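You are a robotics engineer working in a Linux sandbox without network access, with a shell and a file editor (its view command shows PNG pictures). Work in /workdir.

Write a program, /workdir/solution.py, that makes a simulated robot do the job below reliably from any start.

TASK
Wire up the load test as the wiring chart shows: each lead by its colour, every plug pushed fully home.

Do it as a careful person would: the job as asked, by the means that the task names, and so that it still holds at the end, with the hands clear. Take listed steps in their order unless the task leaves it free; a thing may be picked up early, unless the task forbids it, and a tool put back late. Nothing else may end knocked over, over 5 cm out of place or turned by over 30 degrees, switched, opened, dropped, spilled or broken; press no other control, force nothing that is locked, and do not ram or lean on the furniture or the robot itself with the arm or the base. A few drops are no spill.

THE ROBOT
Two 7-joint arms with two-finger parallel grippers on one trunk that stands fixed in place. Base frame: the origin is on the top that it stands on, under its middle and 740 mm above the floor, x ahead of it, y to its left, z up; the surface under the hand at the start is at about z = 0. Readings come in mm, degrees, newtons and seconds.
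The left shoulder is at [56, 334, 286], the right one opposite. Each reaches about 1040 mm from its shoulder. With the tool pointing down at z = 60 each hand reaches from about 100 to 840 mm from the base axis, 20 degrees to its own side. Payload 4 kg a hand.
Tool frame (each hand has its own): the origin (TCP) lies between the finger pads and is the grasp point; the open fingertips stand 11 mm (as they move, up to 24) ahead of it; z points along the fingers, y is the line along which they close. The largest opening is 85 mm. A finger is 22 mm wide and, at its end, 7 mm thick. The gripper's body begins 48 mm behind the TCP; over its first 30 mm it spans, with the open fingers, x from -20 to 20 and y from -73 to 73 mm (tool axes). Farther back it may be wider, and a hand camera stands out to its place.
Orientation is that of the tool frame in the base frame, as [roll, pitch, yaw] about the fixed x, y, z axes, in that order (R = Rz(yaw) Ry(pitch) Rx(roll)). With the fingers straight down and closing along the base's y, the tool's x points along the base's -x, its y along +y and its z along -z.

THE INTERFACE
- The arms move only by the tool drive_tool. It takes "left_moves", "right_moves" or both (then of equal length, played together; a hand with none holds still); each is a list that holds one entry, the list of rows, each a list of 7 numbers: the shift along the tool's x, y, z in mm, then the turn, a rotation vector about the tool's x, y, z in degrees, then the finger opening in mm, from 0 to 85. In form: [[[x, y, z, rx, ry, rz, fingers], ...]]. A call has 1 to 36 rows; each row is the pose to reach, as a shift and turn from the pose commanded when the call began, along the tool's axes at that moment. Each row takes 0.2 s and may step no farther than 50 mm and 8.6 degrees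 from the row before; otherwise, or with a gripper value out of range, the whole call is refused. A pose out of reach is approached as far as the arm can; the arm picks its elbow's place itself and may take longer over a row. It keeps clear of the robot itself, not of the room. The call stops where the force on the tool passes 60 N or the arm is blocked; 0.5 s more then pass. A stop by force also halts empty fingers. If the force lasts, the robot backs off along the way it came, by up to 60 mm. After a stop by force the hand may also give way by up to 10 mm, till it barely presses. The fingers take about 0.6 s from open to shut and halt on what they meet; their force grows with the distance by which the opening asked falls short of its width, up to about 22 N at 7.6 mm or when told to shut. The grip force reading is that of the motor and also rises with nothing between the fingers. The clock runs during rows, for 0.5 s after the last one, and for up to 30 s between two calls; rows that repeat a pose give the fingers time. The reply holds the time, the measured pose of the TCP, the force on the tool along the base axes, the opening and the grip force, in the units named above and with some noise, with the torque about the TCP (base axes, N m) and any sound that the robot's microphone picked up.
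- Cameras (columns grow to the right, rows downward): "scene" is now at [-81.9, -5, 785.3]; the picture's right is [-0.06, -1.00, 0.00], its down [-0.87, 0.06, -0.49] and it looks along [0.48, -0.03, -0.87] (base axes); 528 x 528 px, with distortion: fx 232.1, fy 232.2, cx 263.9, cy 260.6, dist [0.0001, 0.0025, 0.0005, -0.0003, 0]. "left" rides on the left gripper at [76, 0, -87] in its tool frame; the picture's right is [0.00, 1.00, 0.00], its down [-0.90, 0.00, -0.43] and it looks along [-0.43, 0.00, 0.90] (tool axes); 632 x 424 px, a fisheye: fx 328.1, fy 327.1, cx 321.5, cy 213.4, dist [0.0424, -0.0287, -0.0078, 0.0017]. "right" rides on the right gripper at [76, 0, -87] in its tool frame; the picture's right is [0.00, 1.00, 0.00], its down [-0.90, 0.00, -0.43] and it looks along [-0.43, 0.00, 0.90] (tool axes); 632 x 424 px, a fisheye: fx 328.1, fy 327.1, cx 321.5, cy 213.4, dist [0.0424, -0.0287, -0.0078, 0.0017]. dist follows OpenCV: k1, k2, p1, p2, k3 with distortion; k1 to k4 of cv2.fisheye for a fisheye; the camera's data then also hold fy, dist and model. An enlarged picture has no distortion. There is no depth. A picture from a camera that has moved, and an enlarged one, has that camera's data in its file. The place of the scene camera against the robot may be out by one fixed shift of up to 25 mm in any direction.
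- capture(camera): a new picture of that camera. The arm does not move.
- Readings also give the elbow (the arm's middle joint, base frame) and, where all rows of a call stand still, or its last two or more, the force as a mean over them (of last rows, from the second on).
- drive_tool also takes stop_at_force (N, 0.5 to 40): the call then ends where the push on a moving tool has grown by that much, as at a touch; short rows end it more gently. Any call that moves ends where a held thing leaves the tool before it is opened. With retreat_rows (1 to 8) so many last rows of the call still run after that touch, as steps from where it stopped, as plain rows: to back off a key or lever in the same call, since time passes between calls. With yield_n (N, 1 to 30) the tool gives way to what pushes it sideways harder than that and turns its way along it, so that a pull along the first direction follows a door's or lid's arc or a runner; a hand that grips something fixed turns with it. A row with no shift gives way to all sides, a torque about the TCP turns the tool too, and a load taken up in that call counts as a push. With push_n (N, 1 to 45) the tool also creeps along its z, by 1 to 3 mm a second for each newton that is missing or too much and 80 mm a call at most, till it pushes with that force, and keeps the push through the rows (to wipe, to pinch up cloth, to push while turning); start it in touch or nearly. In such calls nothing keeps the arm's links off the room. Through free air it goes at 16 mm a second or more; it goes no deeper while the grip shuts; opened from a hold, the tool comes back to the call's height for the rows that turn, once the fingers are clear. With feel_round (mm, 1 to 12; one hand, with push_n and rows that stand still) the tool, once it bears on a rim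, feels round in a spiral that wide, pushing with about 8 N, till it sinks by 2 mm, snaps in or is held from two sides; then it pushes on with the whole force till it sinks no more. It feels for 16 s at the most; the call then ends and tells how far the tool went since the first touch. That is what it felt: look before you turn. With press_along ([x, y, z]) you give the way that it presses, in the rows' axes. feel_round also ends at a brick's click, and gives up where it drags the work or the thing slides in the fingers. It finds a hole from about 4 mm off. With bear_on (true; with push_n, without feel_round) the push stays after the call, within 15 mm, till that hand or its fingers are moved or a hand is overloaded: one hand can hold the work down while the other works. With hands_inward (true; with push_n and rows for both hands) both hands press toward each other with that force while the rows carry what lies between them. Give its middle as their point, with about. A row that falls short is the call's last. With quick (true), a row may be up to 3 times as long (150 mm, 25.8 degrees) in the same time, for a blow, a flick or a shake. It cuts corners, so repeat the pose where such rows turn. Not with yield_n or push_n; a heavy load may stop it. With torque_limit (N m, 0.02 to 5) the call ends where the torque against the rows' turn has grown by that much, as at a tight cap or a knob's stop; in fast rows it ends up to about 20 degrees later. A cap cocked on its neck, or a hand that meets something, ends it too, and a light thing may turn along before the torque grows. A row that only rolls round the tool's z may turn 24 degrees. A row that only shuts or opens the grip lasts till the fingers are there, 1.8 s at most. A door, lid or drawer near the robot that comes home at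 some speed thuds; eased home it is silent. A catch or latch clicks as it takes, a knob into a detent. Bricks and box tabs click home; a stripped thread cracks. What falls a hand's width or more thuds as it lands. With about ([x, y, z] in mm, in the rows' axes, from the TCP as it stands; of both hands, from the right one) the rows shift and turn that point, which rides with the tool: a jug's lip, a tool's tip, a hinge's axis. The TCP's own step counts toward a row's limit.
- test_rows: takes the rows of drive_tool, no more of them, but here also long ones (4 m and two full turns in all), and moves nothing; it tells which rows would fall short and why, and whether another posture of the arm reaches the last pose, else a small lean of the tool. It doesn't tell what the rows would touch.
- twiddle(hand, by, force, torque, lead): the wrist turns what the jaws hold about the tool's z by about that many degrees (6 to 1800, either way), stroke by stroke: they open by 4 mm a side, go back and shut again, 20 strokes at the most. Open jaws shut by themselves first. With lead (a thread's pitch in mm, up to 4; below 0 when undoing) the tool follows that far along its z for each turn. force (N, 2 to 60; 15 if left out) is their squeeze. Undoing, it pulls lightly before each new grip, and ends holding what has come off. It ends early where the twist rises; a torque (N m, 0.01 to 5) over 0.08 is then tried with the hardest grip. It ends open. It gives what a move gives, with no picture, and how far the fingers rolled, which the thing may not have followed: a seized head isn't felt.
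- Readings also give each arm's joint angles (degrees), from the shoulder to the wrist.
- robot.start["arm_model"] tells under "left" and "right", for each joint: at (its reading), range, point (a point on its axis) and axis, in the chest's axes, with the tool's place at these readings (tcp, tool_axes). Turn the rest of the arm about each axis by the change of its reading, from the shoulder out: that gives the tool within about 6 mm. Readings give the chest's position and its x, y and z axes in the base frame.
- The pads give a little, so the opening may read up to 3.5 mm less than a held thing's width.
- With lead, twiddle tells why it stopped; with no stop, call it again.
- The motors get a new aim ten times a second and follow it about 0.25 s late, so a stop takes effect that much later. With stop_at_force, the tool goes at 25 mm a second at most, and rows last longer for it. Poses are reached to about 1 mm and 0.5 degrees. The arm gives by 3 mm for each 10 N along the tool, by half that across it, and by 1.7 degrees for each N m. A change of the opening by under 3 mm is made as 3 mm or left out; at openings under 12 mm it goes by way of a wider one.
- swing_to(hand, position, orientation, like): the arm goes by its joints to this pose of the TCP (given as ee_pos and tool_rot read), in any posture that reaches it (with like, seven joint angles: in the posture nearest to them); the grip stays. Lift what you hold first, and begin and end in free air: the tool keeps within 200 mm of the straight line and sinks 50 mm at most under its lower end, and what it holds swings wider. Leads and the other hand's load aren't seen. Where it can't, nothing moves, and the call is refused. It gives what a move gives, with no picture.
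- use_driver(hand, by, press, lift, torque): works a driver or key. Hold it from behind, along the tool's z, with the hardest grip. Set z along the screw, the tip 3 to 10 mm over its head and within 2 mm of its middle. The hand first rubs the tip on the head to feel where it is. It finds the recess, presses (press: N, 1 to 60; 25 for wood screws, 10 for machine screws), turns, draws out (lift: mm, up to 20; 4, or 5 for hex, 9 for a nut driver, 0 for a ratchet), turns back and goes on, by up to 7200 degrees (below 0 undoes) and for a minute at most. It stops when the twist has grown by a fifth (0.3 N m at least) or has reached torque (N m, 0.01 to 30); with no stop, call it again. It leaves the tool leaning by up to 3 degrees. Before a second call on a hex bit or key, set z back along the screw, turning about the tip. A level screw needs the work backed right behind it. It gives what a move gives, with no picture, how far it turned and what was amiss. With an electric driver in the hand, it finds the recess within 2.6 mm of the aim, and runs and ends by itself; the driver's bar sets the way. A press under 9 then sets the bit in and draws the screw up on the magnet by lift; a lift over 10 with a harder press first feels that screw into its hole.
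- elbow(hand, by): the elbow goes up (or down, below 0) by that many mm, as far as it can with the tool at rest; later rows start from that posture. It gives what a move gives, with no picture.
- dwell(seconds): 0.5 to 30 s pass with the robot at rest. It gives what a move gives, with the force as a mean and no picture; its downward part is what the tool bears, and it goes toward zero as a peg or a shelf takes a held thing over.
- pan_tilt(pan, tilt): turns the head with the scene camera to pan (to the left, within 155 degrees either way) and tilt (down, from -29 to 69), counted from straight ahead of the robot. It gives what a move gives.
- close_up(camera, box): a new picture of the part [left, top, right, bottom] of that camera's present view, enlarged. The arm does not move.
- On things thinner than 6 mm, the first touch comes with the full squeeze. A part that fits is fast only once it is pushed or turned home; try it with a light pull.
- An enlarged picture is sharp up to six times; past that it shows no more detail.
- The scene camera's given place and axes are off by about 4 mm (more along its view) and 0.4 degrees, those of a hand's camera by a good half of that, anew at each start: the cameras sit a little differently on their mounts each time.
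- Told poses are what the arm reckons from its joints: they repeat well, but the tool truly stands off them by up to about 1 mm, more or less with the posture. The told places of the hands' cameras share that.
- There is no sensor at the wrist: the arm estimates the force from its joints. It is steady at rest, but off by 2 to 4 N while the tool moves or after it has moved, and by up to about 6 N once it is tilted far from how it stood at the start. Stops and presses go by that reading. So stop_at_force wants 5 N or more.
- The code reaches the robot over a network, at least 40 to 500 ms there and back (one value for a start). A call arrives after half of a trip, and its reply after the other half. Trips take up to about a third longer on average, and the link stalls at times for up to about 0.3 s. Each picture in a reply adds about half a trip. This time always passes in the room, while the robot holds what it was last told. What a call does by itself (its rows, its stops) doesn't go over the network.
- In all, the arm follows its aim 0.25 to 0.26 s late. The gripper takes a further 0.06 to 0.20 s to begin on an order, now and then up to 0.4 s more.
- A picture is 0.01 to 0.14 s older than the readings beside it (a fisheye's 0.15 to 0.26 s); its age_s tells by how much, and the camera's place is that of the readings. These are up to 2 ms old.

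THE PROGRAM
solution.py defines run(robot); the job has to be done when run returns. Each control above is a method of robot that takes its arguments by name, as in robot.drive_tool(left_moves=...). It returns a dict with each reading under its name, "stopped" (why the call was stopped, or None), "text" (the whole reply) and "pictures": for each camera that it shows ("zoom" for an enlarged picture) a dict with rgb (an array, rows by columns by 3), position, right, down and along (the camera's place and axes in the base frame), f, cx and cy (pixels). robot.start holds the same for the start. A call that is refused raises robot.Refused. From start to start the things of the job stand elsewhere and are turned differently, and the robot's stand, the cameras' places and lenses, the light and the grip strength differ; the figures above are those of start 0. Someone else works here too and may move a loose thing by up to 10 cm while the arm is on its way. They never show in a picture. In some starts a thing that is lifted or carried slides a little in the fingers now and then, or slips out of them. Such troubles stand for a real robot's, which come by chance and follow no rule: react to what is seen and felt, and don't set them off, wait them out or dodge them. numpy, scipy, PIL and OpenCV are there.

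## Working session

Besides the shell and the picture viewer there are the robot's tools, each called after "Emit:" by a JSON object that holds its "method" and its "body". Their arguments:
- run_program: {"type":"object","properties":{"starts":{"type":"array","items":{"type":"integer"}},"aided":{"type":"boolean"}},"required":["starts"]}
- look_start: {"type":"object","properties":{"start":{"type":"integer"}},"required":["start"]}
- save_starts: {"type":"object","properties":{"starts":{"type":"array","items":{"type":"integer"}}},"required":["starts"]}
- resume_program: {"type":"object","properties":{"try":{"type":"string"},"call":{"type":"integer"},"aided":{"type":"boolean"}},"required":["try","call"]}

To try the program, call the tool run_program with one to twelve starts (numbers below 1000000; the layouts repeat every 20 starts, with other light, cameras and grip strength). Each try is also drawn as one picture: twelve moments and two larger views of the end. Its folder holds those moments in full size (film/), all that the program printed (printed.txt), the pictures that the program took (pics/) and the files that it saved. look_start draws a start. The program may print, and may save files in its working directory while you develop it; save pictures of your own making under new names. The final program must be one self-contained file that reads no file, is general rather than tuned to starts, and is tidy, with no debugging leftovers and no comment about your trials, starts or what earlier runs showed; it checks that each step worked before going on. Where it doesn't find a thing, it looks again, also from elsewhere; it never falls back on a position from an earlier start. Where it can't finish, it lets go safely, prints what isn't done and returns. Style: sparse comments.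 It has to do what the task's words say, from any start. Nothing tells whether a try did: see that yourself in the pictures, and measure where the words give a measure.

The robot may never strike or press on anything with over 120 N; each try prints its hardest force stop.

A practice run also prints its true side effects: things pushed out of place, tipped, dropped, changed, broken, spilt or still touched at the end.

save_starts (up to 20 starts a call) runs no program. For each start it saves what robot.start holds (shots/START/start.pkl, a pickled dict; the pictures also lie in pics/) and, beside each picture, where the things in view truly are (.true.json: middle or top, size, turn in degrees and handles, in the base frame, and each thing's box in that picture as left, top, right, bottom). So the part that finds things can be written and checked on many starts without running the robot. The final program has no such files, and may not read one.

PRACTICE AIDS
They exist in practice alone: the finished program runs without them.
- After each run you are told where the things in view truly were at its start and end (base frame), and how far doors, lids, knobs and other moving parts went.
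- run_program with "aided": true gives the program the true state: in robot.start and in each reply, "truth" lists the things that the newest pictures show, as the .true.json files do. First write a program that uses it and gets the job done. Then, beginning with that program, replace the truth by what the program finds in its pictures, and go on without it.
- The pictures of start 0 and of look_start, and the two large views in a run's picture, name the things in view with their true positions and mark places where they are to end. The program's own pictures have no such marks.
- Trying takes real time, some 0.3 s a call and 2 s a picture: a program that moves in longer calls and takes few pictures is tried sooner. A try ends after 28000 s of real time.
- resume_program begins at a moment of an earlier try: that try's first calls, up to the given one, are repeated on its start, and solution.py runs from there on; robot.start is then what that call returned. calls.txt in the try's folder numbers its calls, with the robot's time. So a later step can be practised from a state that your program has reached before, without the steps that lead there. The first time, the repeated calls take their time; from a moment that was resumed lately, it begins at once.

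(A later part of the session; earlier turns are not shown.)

Emit:
{"method": "run_program", "body": {"starts": [60,61,62,66,67,68], "aided": true}}

```text
start 60: the program ran to its end; ended at 994 s after 387 calls; force stops 0; side effects: none; picture: runs/015_start60/film.png
truly, at the start (base frame, mm): red test lead middle [301.0, 82.0, 3.0]; red plug middle [312.0, 297.0, 6.0], turned 144.0 degrees; red plug middle [299.0, -133.0, 6.0], turned -93.0 degrees; black test lead middle [175.0, 86.0, 3.0]; black plug middle [143.0, 297.0, 6.0], turned -158.0 degrees; black plug middle [229.0, -122.0, 6.0], turned -49.0 degrees; yellow test lead middle [161.0, -71.0, 2.0]; yellow plug middle [119.0, 139.0, 6.0], turned -148.0 degrees; yellow plug middle [207.0, -279.0, 6.0], turned -84.0 degrees; green test lead middle [310.0, 12.0, 2.0]; green plug middle [326.0, 226.0, 6.0], turned 62.0 degrees; green plug middle [292.0, -201.0, 6.0], turned -161.0 degrees; blue test lead middle [207.0, 27.0, 3.0]; blue plug middle [264.0, 233.0, 6.0], turned 45.0 degrees; blue plug middle [143.0, -178.0, 6.0], turned -108.0 degrees; bench ammeter middle [423.0, -77.0, 50.0], turned -90.0 degrees
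truly, at the end (base frame, mm): red test lead middle [255.0, 209.0, 19.0]; red plug middle [357.0, 310.0, 36.0], turned -74.0 degrees; red plug middle [358.0, 175.0, 36.0], turned 107.0 degrees; black test lead middle [184.0, 143.0, 3.0]; black plug middle [138.0, 347.0, 6.0], turned -147.0 degrees; black plug middle [264.0, -48.0, 6.0], turned 51.0 degrees; yellow test lead middle [249.0, 9.0, 16.0]; yellow plug middle [358.0, -53.0, 36.0], turned 98.0 degrees; yellow plug middle [358.0, 73.0, 36.0], turned 111.0 degrees; green test lead middle [263.0, -123.0, 28.0]; green plug middle [358.0, -210.0, 36.0], turned 90.0 degrees; green plug middle [357.0, -101.0, 36.0], turned 92.0 degrees; blue test lead middle [275.0, -102.0, 17.0]; blue plug middle [357.0, -258.0, 36.0], turned 86.0 degrees; blue plug middle [357.0, 31.0, 36.0], turned -90.0 degrees; bench supply middle [423.0, 285.0, 58.0], turned -90.0 degrees
Not done: black lead not in the supply; black lead not in the board.

start 61: the program ran to its end; ended at 712 s after 317 calls; force stops 0; side effects: none; picture: runs/015_start61/film.png
truly, at the start (base frame, mm): red test lead middle [336.0, 74.0, 2.0]; red plug middle [338.0, 289.0, 6.0], turned 75.0 degrees; red plug middle [333.0, -141.0, 6.0], turned 49.0 degrees; black test lead middle [245.0, 101.0, 2.0]; black plug middle [262.0, 315.0, 6.0], turned 119.0 degrees; black plug middle [232.0, -114.0, 6.0], turned 64.0 degrees; yellow test lead middle [165.0, 15.0, 2.0]; yellow plug middle [148.0, 229.0, 6.0], turned 144.0 degrees; yellow plug middle [183.0, -199.0, 6.0], turned 122.0 degrees; green test lead middle [302.0, 3.0, 3.0]; green plug middle [315.0, 217.0, 6.0], turned 77.0 degrees; green plug middle [298.0,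 -211.0, 6.0], turned 85.0 degrees; blue test lead middle [301.0, -82.0, 2.0]; blue plug middle [259.0, 128.0, 6.0], turned -94.0 degrees; blue plug middle [337.0, -294.0, 6.0], turned -41.0 degrees; bench supply middle [423.0, 285.0, 58.0], turned -90.0 degrees
truly, at the end (base frame, mm): red test lead middle [248.0, 238.0, 13.0]; red plug middle [358.0, 175.0, 36.0], turned -40.0 degrees; red plug middle [358.0, 310.0, 36.0], turned 93.0 degrees; black test lead middle [294.0, 232.0, 20.0]; black plug middle [358.0, 133.0, 36.0], turned -65.0 degrees; black plug middle [357.0, 262.0, 36.0], turned -90.0 degrees; yellow test lead middle [245.0, 14.0, 17.0]; yellow plug middle [358.0, -53.0, 36.0], turned 90.0 degrees; yellow plug middle [358.0, 73.0, 36.0], turned 93.0 degrees; green test lead middle [250.0, -128.0, 19.0]; green plug middle [356.0, -211.0, 36.0], turned -12.0 degrees; green plug middle [358.0, -101.0, 36.0], turned 77.0 degrees; blue test lead middle [268.0, -110.0, 26.0]; blue plug middle [358.0, 31.0, 36.0], turned -85.0 degrees; blue plug middle [357.0, -259.0, 36.0], turned -102.0 degrees; bench supply middle [424.0, 285.0, 58.0], turned -90.0 degrees
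All ten plugs are home.

start 62: the program ran to its end; ended at 1756 s after 652 calls; force stops 0; side effects: none; picture: runs/015_start62/film.png
truly, at the start (base frame, mm): red test lead middle [289.0, 18.0, 2.0]; red plug middle [287.0, 233.0, 6.0], turned 76.0 degrees; red plug middle [290.0, -197.0, 6.0], turned 49.0 degrees; black test lead middle [198.0, 123.0, 2.0]; black plug middle [180.0, 337.0, 6.0], turned 130.0 degrees; black plug middle [216.0, -91.0, 6.0], turned 79.0 degrees; yellow test lead middle [151.0, 50.0, 2.0]; yellow plug middle [152.0, 265.0, 6.0], turned 139.0 degrees; yellow plug middle [149.0, -165.0, 6.0], turned 117.0 degrees; green test lead middle [326.0, -34.0, 2.0]; green plug middle [324.0, 181.0, 6.0], turned 51.0 degrees; green plug middle [331.0, -249.0, 6.0], turned 91.0 degrees; blue test lead middle [250.0, -61.0, 2.0]; blue plug middle [250.0, 154.0, 6.0], turned 114.0 degrees; blue plug middle [248.0, -276.0, 6.0], turned 55.0 degrees; bench ammeter middle [423.0, -77.0, 50.0], turned -90.0 degrees
truly, at the end (base frame, mm): red test lead middle [283.0, 293.0, 15.0]; red plug middle [354.0, 175.0, 36.0], turned 89.0 degrees; red plug middle [358.0, 314.0, 36.0], turned -90.0 degrees; black test lead middle [135.0, 189.0, 5.0]; black plug middle [250.0, 235.0, 8.0], turned 95.0 degrees; black plug middle [196.0, 40.0, 6.0], turned 9.0 degrees; yellow test lead middle [246.0, -2.0, 19.0]; yellow plug middle [358.0, -53.0, 36.0], turned 90.0 degrees; yellow plug middle [358.0, 73.0, 36.0], turned 116.0 degrees; green test lead middle [245.0, -157.0, 16.0]; green plug middle [358.0, -211.0, 36.0], turned 90.0 degrees; green plug middle [358.0, -101.0, 36.0], turned 91.0 degrees; blue test lead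 middle [275.0, -115.0, 15.0]; blue plug middle [358.0, 31.0, 36.0], turned 61.0 degrees; blue plug middle [358.0, -259.0, 36.0], turned -131.0 degrees; bench supply middle [424.0, 290.0, 58.0], turned -90.0 degrees
Not done: black lead not in the supply; black lead not in the board.

start 66: the program ran to its end; ended at 810 s after 340 calls; force stops 0; side effects: none; picture: runs/015_start66/film.png
truly, at the start (base frame, mm): red test lead middle [291.0, 73.0, 2.0]; red plug middle [287.0, 288.0, 6.0], turned 88.0 degrees; red plug middle [297.0, -142.0, 6.0], turned 80.0 degrees; black test lead middle [254.0, -54.0, 2.0]; black plug middle [222.0, 158.0, 6.0], turned 119.0 degrees; black plug middle [285.0, -267.0, 6.0], turned 88.0 degrees; yellow test lead middle [156.0, 42.0, 2.0]; yellow plug middle [195.0, 254.0, 6.0], turned 129.0 degrees; yellow plug middle [118.0, -169.0, 6.0], turned 107.0 degrees; green test lead middle [326.0, -50.0, 2.0]; green plug middle [331.0, 164.0, 6.0], turned 49.0 degrees; green plug middle [322.0, -265.0, 6.0], turned 89.0 degrees; blue test lead middle [281.0, -144.0, 2.0]; blue plug middle [242.0, 68.0, 6.0], turned 111.0 degrees; blue plug middle [326.0, -354.0, 6.0], turned 94.0 degrees; dummy load middle [423.0, -285.0, 55.0], turned -90.0 degrees
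truly, at the end (base frame, mm): red test lead middle [246.0, 186.0, 15.0]; red plug middle [358.0, 260.0, 36.0], turned -83.0 degrees; red plug middle [358.0, 125.0, 36.0], turned -124.0 degrees; black test lead middle [254.0, 125.0, 17.0]; black plug middle [357.0, 212.0, 36.0], turned -90.0 degrees; black plug middle [358.0, 83.0, 36.0], turned 98.0 degrees; yellow test lead middle [246.0, -31.0, 16.0]; yellow plug middle [358.0, -103.0, 36.0], turned 90.0 degrees; yellow plug middle [358.0, 23.0, 36.0], turned -169.0 degrees; green test lead middle [245.0, -208.0, 14.0]; green plug middle [358.0, -151.0, 36.0], turned 36.0 degrees; green plug middle [357.0, -261.0, 36.0], turned 156.0 degrees; blue test lead middle [275.0, -160.0, 15.0]; blue plug middle [358.0, -19.0, 36.0], turned 52.0 degrees; blue plug middle [358.0, -309.0, 36.0], turned -157.0 degrees; dummy load middle [424.0, -285.0, 55.0], turned -90.0 degrees
All ten plugs are home.

start 67: the program ran to its end; ended at 1073 s after 467 calls; force stops 0; side effects: none; picture: runs/015_start67/film.png
truly, at the start (base frame, mm): red test lead middle [286.0, 23.0, 2.0]; red plug middle [274.0, 237.0, 6.0], turned 79.0 degrees; red plug middle [298.0, -192.0, 6.0], turned 52.0 degrees; black test lead middle [175.0, -22.0, 2.0]; black plug middle [143.0, 191.0, 6.0], turned 114.0 degrees; black plug middle [206.0, -234.0, 6.0], turned 73.0 degrees; yellow test lead middle [236.0, -210.0, 4.0]; yellow plug middle [198.0, -9.0, 6.0], turned -99.0 degrees; yellow plug middle [296.0, -410.0, 6.0], turned 3.0 degrees; green test lead middle [327.0, -118.0, 2.0]; green plug middle [315.0, 96.0, 6.0], turned 53.0 degrees; green plug middle [340.0, -333.0, 6.0], turned 93.0 degrees;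 blue test lead middle [244.0, -140.0, 2.0]; blue plug middle [252.0, 75.0, 6.0], turned 106.0 degrees; blue plug middle [234.0, -355.0, 6.0], turned 60.0 degrees; dummy load middle [423.0, -335.0, 55.0], turned -90.0 degrees
truly, at the end (base frame, mm): red test lead middle [260.0, 97.0, 27.0]; red plug middle [357.0, 72.0, 36.0], turned 83.0 degrees; red plug middle [357.0, 209.0, 36.0], turned 90.0 degrees; black test lead middle [187.0, 82.0, 6.0]; black plug middle [358.0, 30.0, 36.0], turned 4.0 degrees; black plug middle [150.0, 249.0, 6.0], turned 68.0 degrees; yellow test lead middle [263.0, -136.0, 22.0]; yellow plug middle [358.0, -30.0, 36.0], turned -90.0 degrees; yellow plug middle [357.0, -153.0, 36.0], turned -99.0 degrees; green test lead middle [255.0, -215.0, 35.0]; green plug middle [357.0, -201.0, 36.0], turned -130.0 degrees; green plug middle [357.0, -311.0, 36.0], turned -86.0 degrees; blue test lead middle [298.0, -215.0, 14.0]; blue plug middle [358.0, -360.0, 36.0], turned 90.0 degrees; blue plug middle [358.0, -72.0, 36.0], turned -105.0 degrees; dummy load middle [424.0, -335.0, 55.0], turned -90.0 degrees
Not done: black lead not in the supply.

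start 68: the program ran to its end; ended at 738 s after 338 calls; force stops 0; side effects: none; picture: runs/015_start68/film.png
truly, at the start (base frame, mm): red test lead middle [235.0, 158.0, 3.0]; red plug middle [223.0, 373.0, 6.0], turned 60.0 degrees; red plug middle [244.0, -57.0, 6.0], turned -81.0 degrees; black test lead middle [126.0, 115.0, 3.0]; black plug middle [125.0, 330.0, 6.0], turned 154.0 degrees; black plug middle [140.0, -99.0, 6.0], turned -54.0 degrees; yellow test lead middle [121.0, -25.0, 2.0]; yellow plug middle [145.0, 188.0, 6.0], turned 133.0 degrees; yellow plug middle [93.0, -238.0, 6.0], turned -162.0 degrees; green test lead middle [268.0, -1.0, 2.0]; green plug middle [259.0, 213.0, 6.0], turned 66.0 degrees; green plug middle [281.0, -216.0, 6.0], turned 94.0 degrees; blue test lead middle [239.0, 80.0, 2.0]; blue plug middle [258.0, 292.0, 6.0], turned -69.0 degrees; blue plug middle [223.0, -134.0, 6.0], turned -67.0 degrees; bench ammeter middle [373.0, -27.0, 50.0], turned -90.0 degrees
truly, at the end (base frame, mm): red test lead middle [199.0, 294.0, 13.0]; red plug middle [308.0, 225.0, 36.0], turned 41.0 degrees; red plug middle [308.0, 360.0, 36.0], turned -91.0 degrees; black test lead middle [193.0, 130.0, 13.0]; black plug middle [130.0, 332.0, 6.0], turned -76.0 degrees; black plug middle [210.0, -80.0, 7.0], turned -90.0 degrees; yellow test lead middle [200.0, 72.0, 13.0]; yellow plug middle [304.0, 8.0, 36.0], turned 8.0 degrees; yellow plug middle [308.0, 123.0, 36.0], turned 98.0 degrees; green test lead middle [196.0, -72.0, 28.0]; green plug middle [307.0, -161.0, 36.0], turned 93.0 degrees; green plug middle [299.0, -40.0, 36.0], turned -94.0 degrees; blue test lead middle [223.0, -64.0,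 18.0]; blue plug middle [308.0, -209.0, 36.0], turned 90.0 degrees; blue plug middle [308.0, 81.0, 36.0], turned 100.0 degrees; bench supply middle [374.0, 335.0, 58.0], turned -90.0 degrees
Not done: black lead not in the supply; black lead not in the board; yellow lead not in the ammeter; green lead not in the ammeter.
```

```bash
cd /workdir; python dev/brief.py runs/015_* | grep -v '^$'
```

```text
== 015_start60
025 r gre(292,-201,-84) [0 11 2.5 0.5]>7H t7 p24:4 p32+
049 SWEEP right black [131.0 231.0 24.0 0. swing
057 SWEEP right black [132.0 229.0 24.0 0.
064 r red(306,265,72) [-20 11 2.5 0.5]>0H t8 p24+
088 r red(177,82,-48) [0 11 2.5 0.5]>2 t3 p24:1 p32+
110 l blu(263,231,72) [0 17 2.5 0.5]>9H ly-4/0.99 ly-2/0.95 h(3,4,2)/0.83 t18 f11 p24:9 p32+
144 l blu(184,-56,60) [0 11 2.5 0.5]>5 h(1,2,6)/0.84 t4 p24+
165 l gre(170,-99,-42) [-20 11 2.5 0.5]>8 t6 p24+
187 r bla(245,-87,-120) [0 11 2.5 4.2]>1H ly5/-0.44 FAILED
204 r yel(208,-251,-102) [0 24 2.5 0.5]>4H t6 p24+
227 r yel(154,-94,-48) [-20 11 2.5 0.5]>6 ly5/0.86 ly4/0.87 ly3/0.87 FAILED
252 l yel(162,-104,-60) [0 11 2.5 0.5]>6 t6 p24:4 p32+
274 SWEEP right black [144.0 226.0 24.0 0.
281 SWEEP right black [148.0 210.0 24.0 0.
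291 r bla(151,293,-216) [20 11 6 4.2]>1H ly-14/0.93 g0.00 FAILED
308 r bla(254,-67,-120) [0 11 2.5 4.2]>1H FAILED
318 r bla(255,-69,-120) [0 11 2.5 4.2]>1H FAILED
328 SWEEP right black [250.5 204.0 26.3 0.
338 SWEEP right black [143.0 217.0 24.0 0.
348 r bla(258,-70,-90) [-40 17 2.5 0.5]>1H g6.0 FAILED
360 r bla(159,308,-234) [40 11 6 0.5]>1H ly-12/0.62 g0.00 FAILED
377 SWEEP right black [256.5 107.0 26.3 0.
real 1536.7
== 015_start61
025 SWEEP left red [340.5 -92.0 26.3 0.00 
035 l gre(280,-202,-60) [10 11 2.5 0.5]>7H ly3/0.91 t3 p24+
058 l gre(143,-161,-36) [0 11 2.5 0.5]>8 t7 p24+
079 r red(268,-138,-78) [0 11 2.5 4.2]>0H t14 f4 p24+
103 r red(167,120,-18) [0 11 2.5 4.2]>2 ly5/0.85 ly5/0.88 ly4/0.86 FAILED
127 r red(184,114,-42) [-20 11 2.5 0.5]>2 t6 p24+
149 l blu(260,122,90) [0 11 2.5 4.2]>5H ly-4/0.97 h(2,2,2)/0.88 t13 f7 p24+
177 l blu(157,-172,-48) [0 11 2.5 0.5]>9 t6 p24+
198 r bla(233,-111,-96) [0 11 2.5 4.2]>1H ly2/0.12 FAILED
212 r yel(183,-196,-84) [0 17 2.5 0.5]>4H t15 f9 p24:6 p32:4 p40+
238 r yel(156,-90,-42) [-30 11 2.5 0.5]>6 ly6/0.77 ly2/0.82 t6 p24:4 p32+
266 r bla(218,-110,-90) [-20 11 2.5 4.2]>1H ly13/0.58 ly-2/0.76 t3 p24+
295 r bla(83,121,-186) [0 11 2.5 0.5]>3 t3 p24+
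real 1296.7
== 015_start62
039 SWEEP left green [337.5 -205.0 26.3 0.
049 l blu(253,151,90) [0 11 2.5 0.5]>5H ly-4/0.96 h(3,2,4)/0.85 t13 f8 p24:6 p32:3 p40+
079 l blu(168,-122,-42) [0 11 2.5 4.2]>9 t8 p24+
100 l red(290,230,90) [-20 11 2.5 0.5]>2H ly-7/0.97 ly-2/0.90 h(5,4,8)/0.76 t17 f11 p24:10 p32:9 p40+
132 r red(128,155,-48) [30 11 2.5 0.5]>0 ly3/0.89 t7 p24:-1 p32+
155 r bla(217,-89,-84) [0 11 2.5 0.5]>1H t12 p24:12 p32:11 p40:3 h(-1,-1,-10)/0.95 t3 p24:3 p32:4 p40:3 h(-1,-0,-6)/0.87 FAILED
196 r gre(258,-250,-102) [-10 11 2.5 0.5]>7H ly1/0.44 t5 p24+
219 l gre(168,-134,-18) [30 11 2.5 4.2]>8 h(1,0,6)/0.80 t5 p24+
241 r bla(249,232,-30) [40 11 2.5 0.5]>1H ly3/0.81 ly3/0.83 h(1,1,11)/0.75 t3 p24:3 p32:3 p40:-6 h(-2,-2,-21)/1.1 FAILED
282 r yel(150,-165,-90) [0 17 2.5 0.5]>4H t3 p24+
305 r yel(155,-86,-42) [-30 11 2.5 0.5]>6 ly6/0.75 ly4/0.80 ly2/0.82 t6 p24+
337 r bla(209,5,-6) [0 11 2.5 0.5]>1H ly11/0.52 ly6/0.47 ly4/0.52 FAILED
359 r bla(242,218,24) [0 11 2.5 0.5]>1H ly-2/0.82 ly-3/0.81 ly-2/0.76 h(5,5,7)/0.69 t13 f7 p24:6 p32:4 p40:-0 h(-0,0,-19)/0.97 FAILED
398 r bla(211,-69,-66) [-20 11 2.5 0.5]>1H ly2/0.71 h(0,0,6)/0.80 t8 p24:4 p32:2 p40:-7 h(-2,-3,-16)/0.88 FAILED
429 r bla(145,154,-30) [0 11 2.5 0.5]>1H t6 p24:5 p32:5 p40:-2 h(-2,-2,-12)/0.94 FAILED
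459 r bla(158,92,-18) [0 11 2.5 0.5]>1H t5 p24:5 p32:5 p40:-2 h(-2,-2,-13)/0.95 FAILED
489 r bla(165,86,-42) [-20 11 2.5 0.5]>1H ly4/0.79 ly5/0.77 ly5/0.79 FAILED
514 r bla(249,243,-42) [0 11 2.5 4.2]>1H t5 p24:5 p32:5 p40:1 h(-1,-2,-5)/0.90 t2 p24:3 p32:3 p40:3 t2 p24:3 p32:3 p40:3 FAILED
565 r bla(163,69,-24) [20 11 2.5 0.5]>1H h(2,2,3)/0.79 t8 p24:8 p32:6 p40:-18 h(-5,-6,-6)/0.90 ring0.33 FAILED
599 SWEEP right black [46.0 153.0 24.0 0.0
609 r bla(191,52,-66) [0 11 2.5 0.5]>1H t5 p24:5 p32:3 p40:-17 h(-5,-5,-9)/0.78 ring0.29 FAILED
642 SWEEP right black [50.0 159.0 24.0 0.0
real 2853.8
== 015_start66
025 SWEEP right green [335.5 120.0 26.3 0.
035 r red(283,279,66) [-10 11 2.5 0.5]>0H t4 p24+
058 r red(172,78,-60) [-20 17 2.5 0.5]>2 g12.5 ly7/0.72 g12.5 ly10/0.74 g12.5 ly9/0.74 FAILED
083 r red(180,49,-66) [0 11 2.5 4.2]>2 t6 p24+
104 SWEEP right green [256.5 106.0 26.3 0.
114 r bla(287,-265,-72) [-10 17 2.5 4.2]>3H h(2,2,2)/0.85 t6 p24:5 p32+
138 r bla(166,143,-24) [10 17 6 0.5]>1 ly-4/0.74 ly-5/0.59 ly-4/0.56 FAILED
160 r bla(162,147,6) [-10 24 2.5 0.5]>1 ly-4/0.46 ly-2/0.46 h(2,4,-4)/0.90 t6 p24+
185 l blu(329,-356,-78) [40 24 2.5 0.5]>9H ly2/0.77 ly2/0.78 t5 p24+
214 l blu(169,-101,48) [0 11 2.5 0.5]>5 t6 p24+
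235 l gre(322,-233,-72) [30 24 2.5 0.5]>8H ly4/0.80 ly2/0.79 t4 p24+
264 l gre(177,-85,36) [0 11 2.5 0.5]>7 t7 p24+
285 r yel(198,241,66) [-10 11 2.5 4.2]>4H g0.00 FAILED
296 r yel(124,-153,-102) [0 17 2.5 0.5]>4H t6 p24+
319 l yel(159,-141,-42) [0 11 2.5 0.5]>6 t5 p24+
real 1357.3
== 015_start67
027 l red(275,235,90) [0 11 2.5 0.5]>2H ly-2/0.79 t12 p24+
050 r red(151,146,24) [0 11 2.5 4.2]>0 ly-2/0.95 ly2/0.93 h(0,0,-10)/0.94 FAILED
071 r red(257,216,6) [0 11 2.5 0.5]>0 t7 p24:4 p32+
093 SWEEP right green [325.5 35.0 26.3 0.0
103 l yel(297,-406,-84) [30 17 2.5 0.5]>6H ly5/0.87 t3 p24+
133 l yel(162,49,42) [20 11 2.5 4.2]>4 t11 p24:1 p32:1 p40+
157 l gre(258,93,72) [-10 24 2.5 0.5]>8H FAILED
167 r bla(206,-232,-78) [0 24 2.5 0.5]>1H ly-6/0.73 ly-3/0.73 ly-3/0.66 FAILED
189 l blu(236,-353,-90) [30 11 2.5 0.5]>5H ly2/0.91 t8 p24:6 p32:5 p40+
215 l blu(231,-148,-30) [10 17 6 0.5]>9 FAILED
225 SWEEP left blue [119.0 -87.0 24.0 0.00
235 l blu(232,-183,270) [-10 11 2.5 0.5]>9 ly2/0.78 t5 p24+
257 l gre(259,94,72) [10 17 2.5 0.5]>8H ly4/0.59 FAILED check2=0.47
278 SWEEP left green [178.0 -16.0 24.0 0.0 check2=0.47
288 SWEEP left green [274.5 -177.0 26.3 0. check2=0.47
298 l gre(347,-301,-54) [30 24 2.5 0.5]>8H g12.5 t4 p24+ check2=0.47
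327 l gre(170,-111,42) [0 11 2.5 0.5]>7 ly-2/0.86 t6 p24+ check2=0.47
348 l bla(145,172,108) [0 17 2.5 0.5]>3H ly-6/0.44 ly-3/0.37 ly-4/0.34 FAILED check2=0.47
370 r bla(205,-239,-96) [-20 17 2.5 4.2]>1H ly-2/0.19 FAILED check2=0.48
384 l bla(162,129,108) [0 11 2.5 0.5]>3H ly-7/0.05 t24 f12 p24+
408 SWEEP right black [50.0 204.0 24.0 0.0 swing
420 r bla(147,245,84) [-20 11 2.5 0.5]>1 ly-5/0.42 ly-3/0.41 ly-4/0.42 FAILED
445 r bla(148,246,66) [0 11 2.5 0.5]>1 ly-5/0.47 ly-5/0.31 ly-3/0.37 FAILED
real 1735.1
== 015_start68
025 r blu(222,-132,-90) [0 11 2.5 0.5]>5H t4 p24+
048 l blu(177,-153,-30) [0 11 2.5 0.5]>9 t5 p24+
069 r red(247,-95,-78) [10 17 2.5 0.5]>0H ly3/0.81 t2 p24+
093 r red(182,89,-60) [0 11 2.5 0.5]>2 t3 p24+
114 SWEEP right green [266.5 167.0 26.3 0.
124 l gre(184,209,84) [0 24 2.5 0.5]>8H ly-4/0.88 h(2,2,3)/0.74 t19 f11 p24+
148 l gre(160,39,30) [30 11 2.5 0.5]>7 ly3/0.79 t9 p24:4 p32+
171 l yel(145,185,84) [10 17 2.5 0.5]>6H t6 p24:3 p32+
195 r yel(116,155,30) [0 11 2.5 0.5]>4 t3 p24+
216 r bla(147,-97,-78) [0 11 2.5 4.2]>1H ly5/0.87 FAILED check6=0.23 check7=0.14
236 l gre(301,-43,-6) [0 11 6 0.5]>7 not FAILED
244 l yel(302,7,-6) [0 11 2.5 0.5]>6 not FAILED
252 l gre(301,-43,-6) [0 11 6 0.5]>7 not FAILED
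260 l yel(302,7,-6) [0 11 2.5 0.5]>6 not FAILED
268 SWEEP right yellow [107.0 78.0 24.0 0.
278 l gre(301,-43,-6) [20 24 2.5 0.5]>7 not FAILED
286 l yel(302,7,-6) [20 17 6 0.5]>6 not FAILED
294 SWEEP right yellow [114.0 67.0 24.0 0.
304 l gre(301,-43,-6) [0 11 6 0.5]>7 not FAILED
312 l yel(302,7,-6) [0 11 2.5 0.5]>6 not FAILED
320 SWEEP right yellow [126.0 64.0 24.0 0.
330 l gre(301,-43,-6) [20 11 6 0.5]>7 not FAILED
real 1241.3
```

```bash
cd /workdir/runs; for s in 60 61 62 66 67; do grep -A1 -E "lying" 015_start$s/log.txt | grep -v '^--' | paste - - | awk -v s=$s '{gsub(/[\[\]]/,""); if ($3>3.5||$3<-3.5||$4<.5) printf "%s/%s %s c%s e(%s %s) | ", s,$1,$3,$4,$7,$8}'; echo; done
```

```text
60/117 -4.3 c0.99 e(-1.0 -5.0) | 60/195 5.2 c-0.44 e(-0.61 -0.91) | 60/235 5.0 c0.86 e(-0.20 0.26) | 60/240 4.0 c0.87 e(-0.61 -0.41) | 60/299 -13.8 c0.93 e(18.7 -3.6) | 60/368 -12.0 c0.62 e(18.9 -5.2) | 
61/111 5.3 c0.85 e(0.44 0.25) | 61/116 5.4 c0.88 e(-2.3 0.95) | 61/120 4.0 c0.86 e(-0.65 0.32) | 61/156 -3.8 c0.97 e(-0.20 -4.4) | 61/205 2.0 c0.12 e(2.2 -0.70) | 61/246 6.0 c0.77 e(-0.19 0.30) | 61/274 12.6 c0.58 e(-0.02 -0.78) | 
62/056 -4.0 c0.96 e(-0.99 -3.9) | 62/108 -6.7 c0.97 e(-3.4 -7.6) | 62/203 1.3 c0.44 e(-0.63 -1.9) | 62/313 6.1 c0.75 e(0.26 0.01) | 62/318 4.3 c0.80 e(-0.50 -0.06) | 62/344 10.8 c0.52 e(2.4 -0.18) | 62/348 6.4 c0.47 e(-0.30 -0.36) | 62/352 4.1 c0.52 e(-0.25 -0.69) | 62/497 4.3 c0.79 e(-0.00 0.57) | 62/502 5.3 c0.77 e(-0.67 0.81) | 62/507 4.7 c0.79 e(-0.52 0.60) | 
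66/066 6.7 c0.72 e(0.06 -0.51) | 66/071 10.1 c0.74 e(-0.06 -1.4) | 66/076 9.2 c0.74 e(-0.26 -0.44) | 66/145 -4.3 c0.74 e(1.5 -0.66) | 66/149 -4.6 c0.59 e(-2.2 0.75) | 66/153 -4.2 c0.56 e(-5.2 0.90) | 66/167 -3.5 c0.46 e(-1.0 -0.45) | 66/171 -1.9 c0.46 e(-2.0 0.47) | 66/243 3.6 c0.80 e(-1.0 0.72) | 
67/111 5.2 c0.87 e(0.98 -0.28) | 67/174 -5.5 c0.73 e(-1.3 6.3) | 67/265 3.8 c0.59 e(0.49 0.19) | 67/355 -5.5 c0.44 e(2.4 -7.2) | 67/359 -2.8 c0.37 e(3.3 -9.8) | 67/363 -3.5 c0.34 e(4.6 -14.1) | 67/378 -2.4 c0.19 e(4.3 8.8) | 67/391 -7.3 c0.05 e(2.0 -8.5) | 67/428 -4.8 c0.42 e(-3.0 -5.8) | 67/433 -3.0 c0.41 e(-4.8 -8.7) | 67/438 -3.7 c0.42 e(-5.8 -12.9) | 67/452 -5.2 c0.47 e(-1.8 -5.1) | 67/456 -5.0 c0.31 e(-4.6 -8.7) | 67/460 -3.4 c0.37 e(-6.3 -12.7) | 
```

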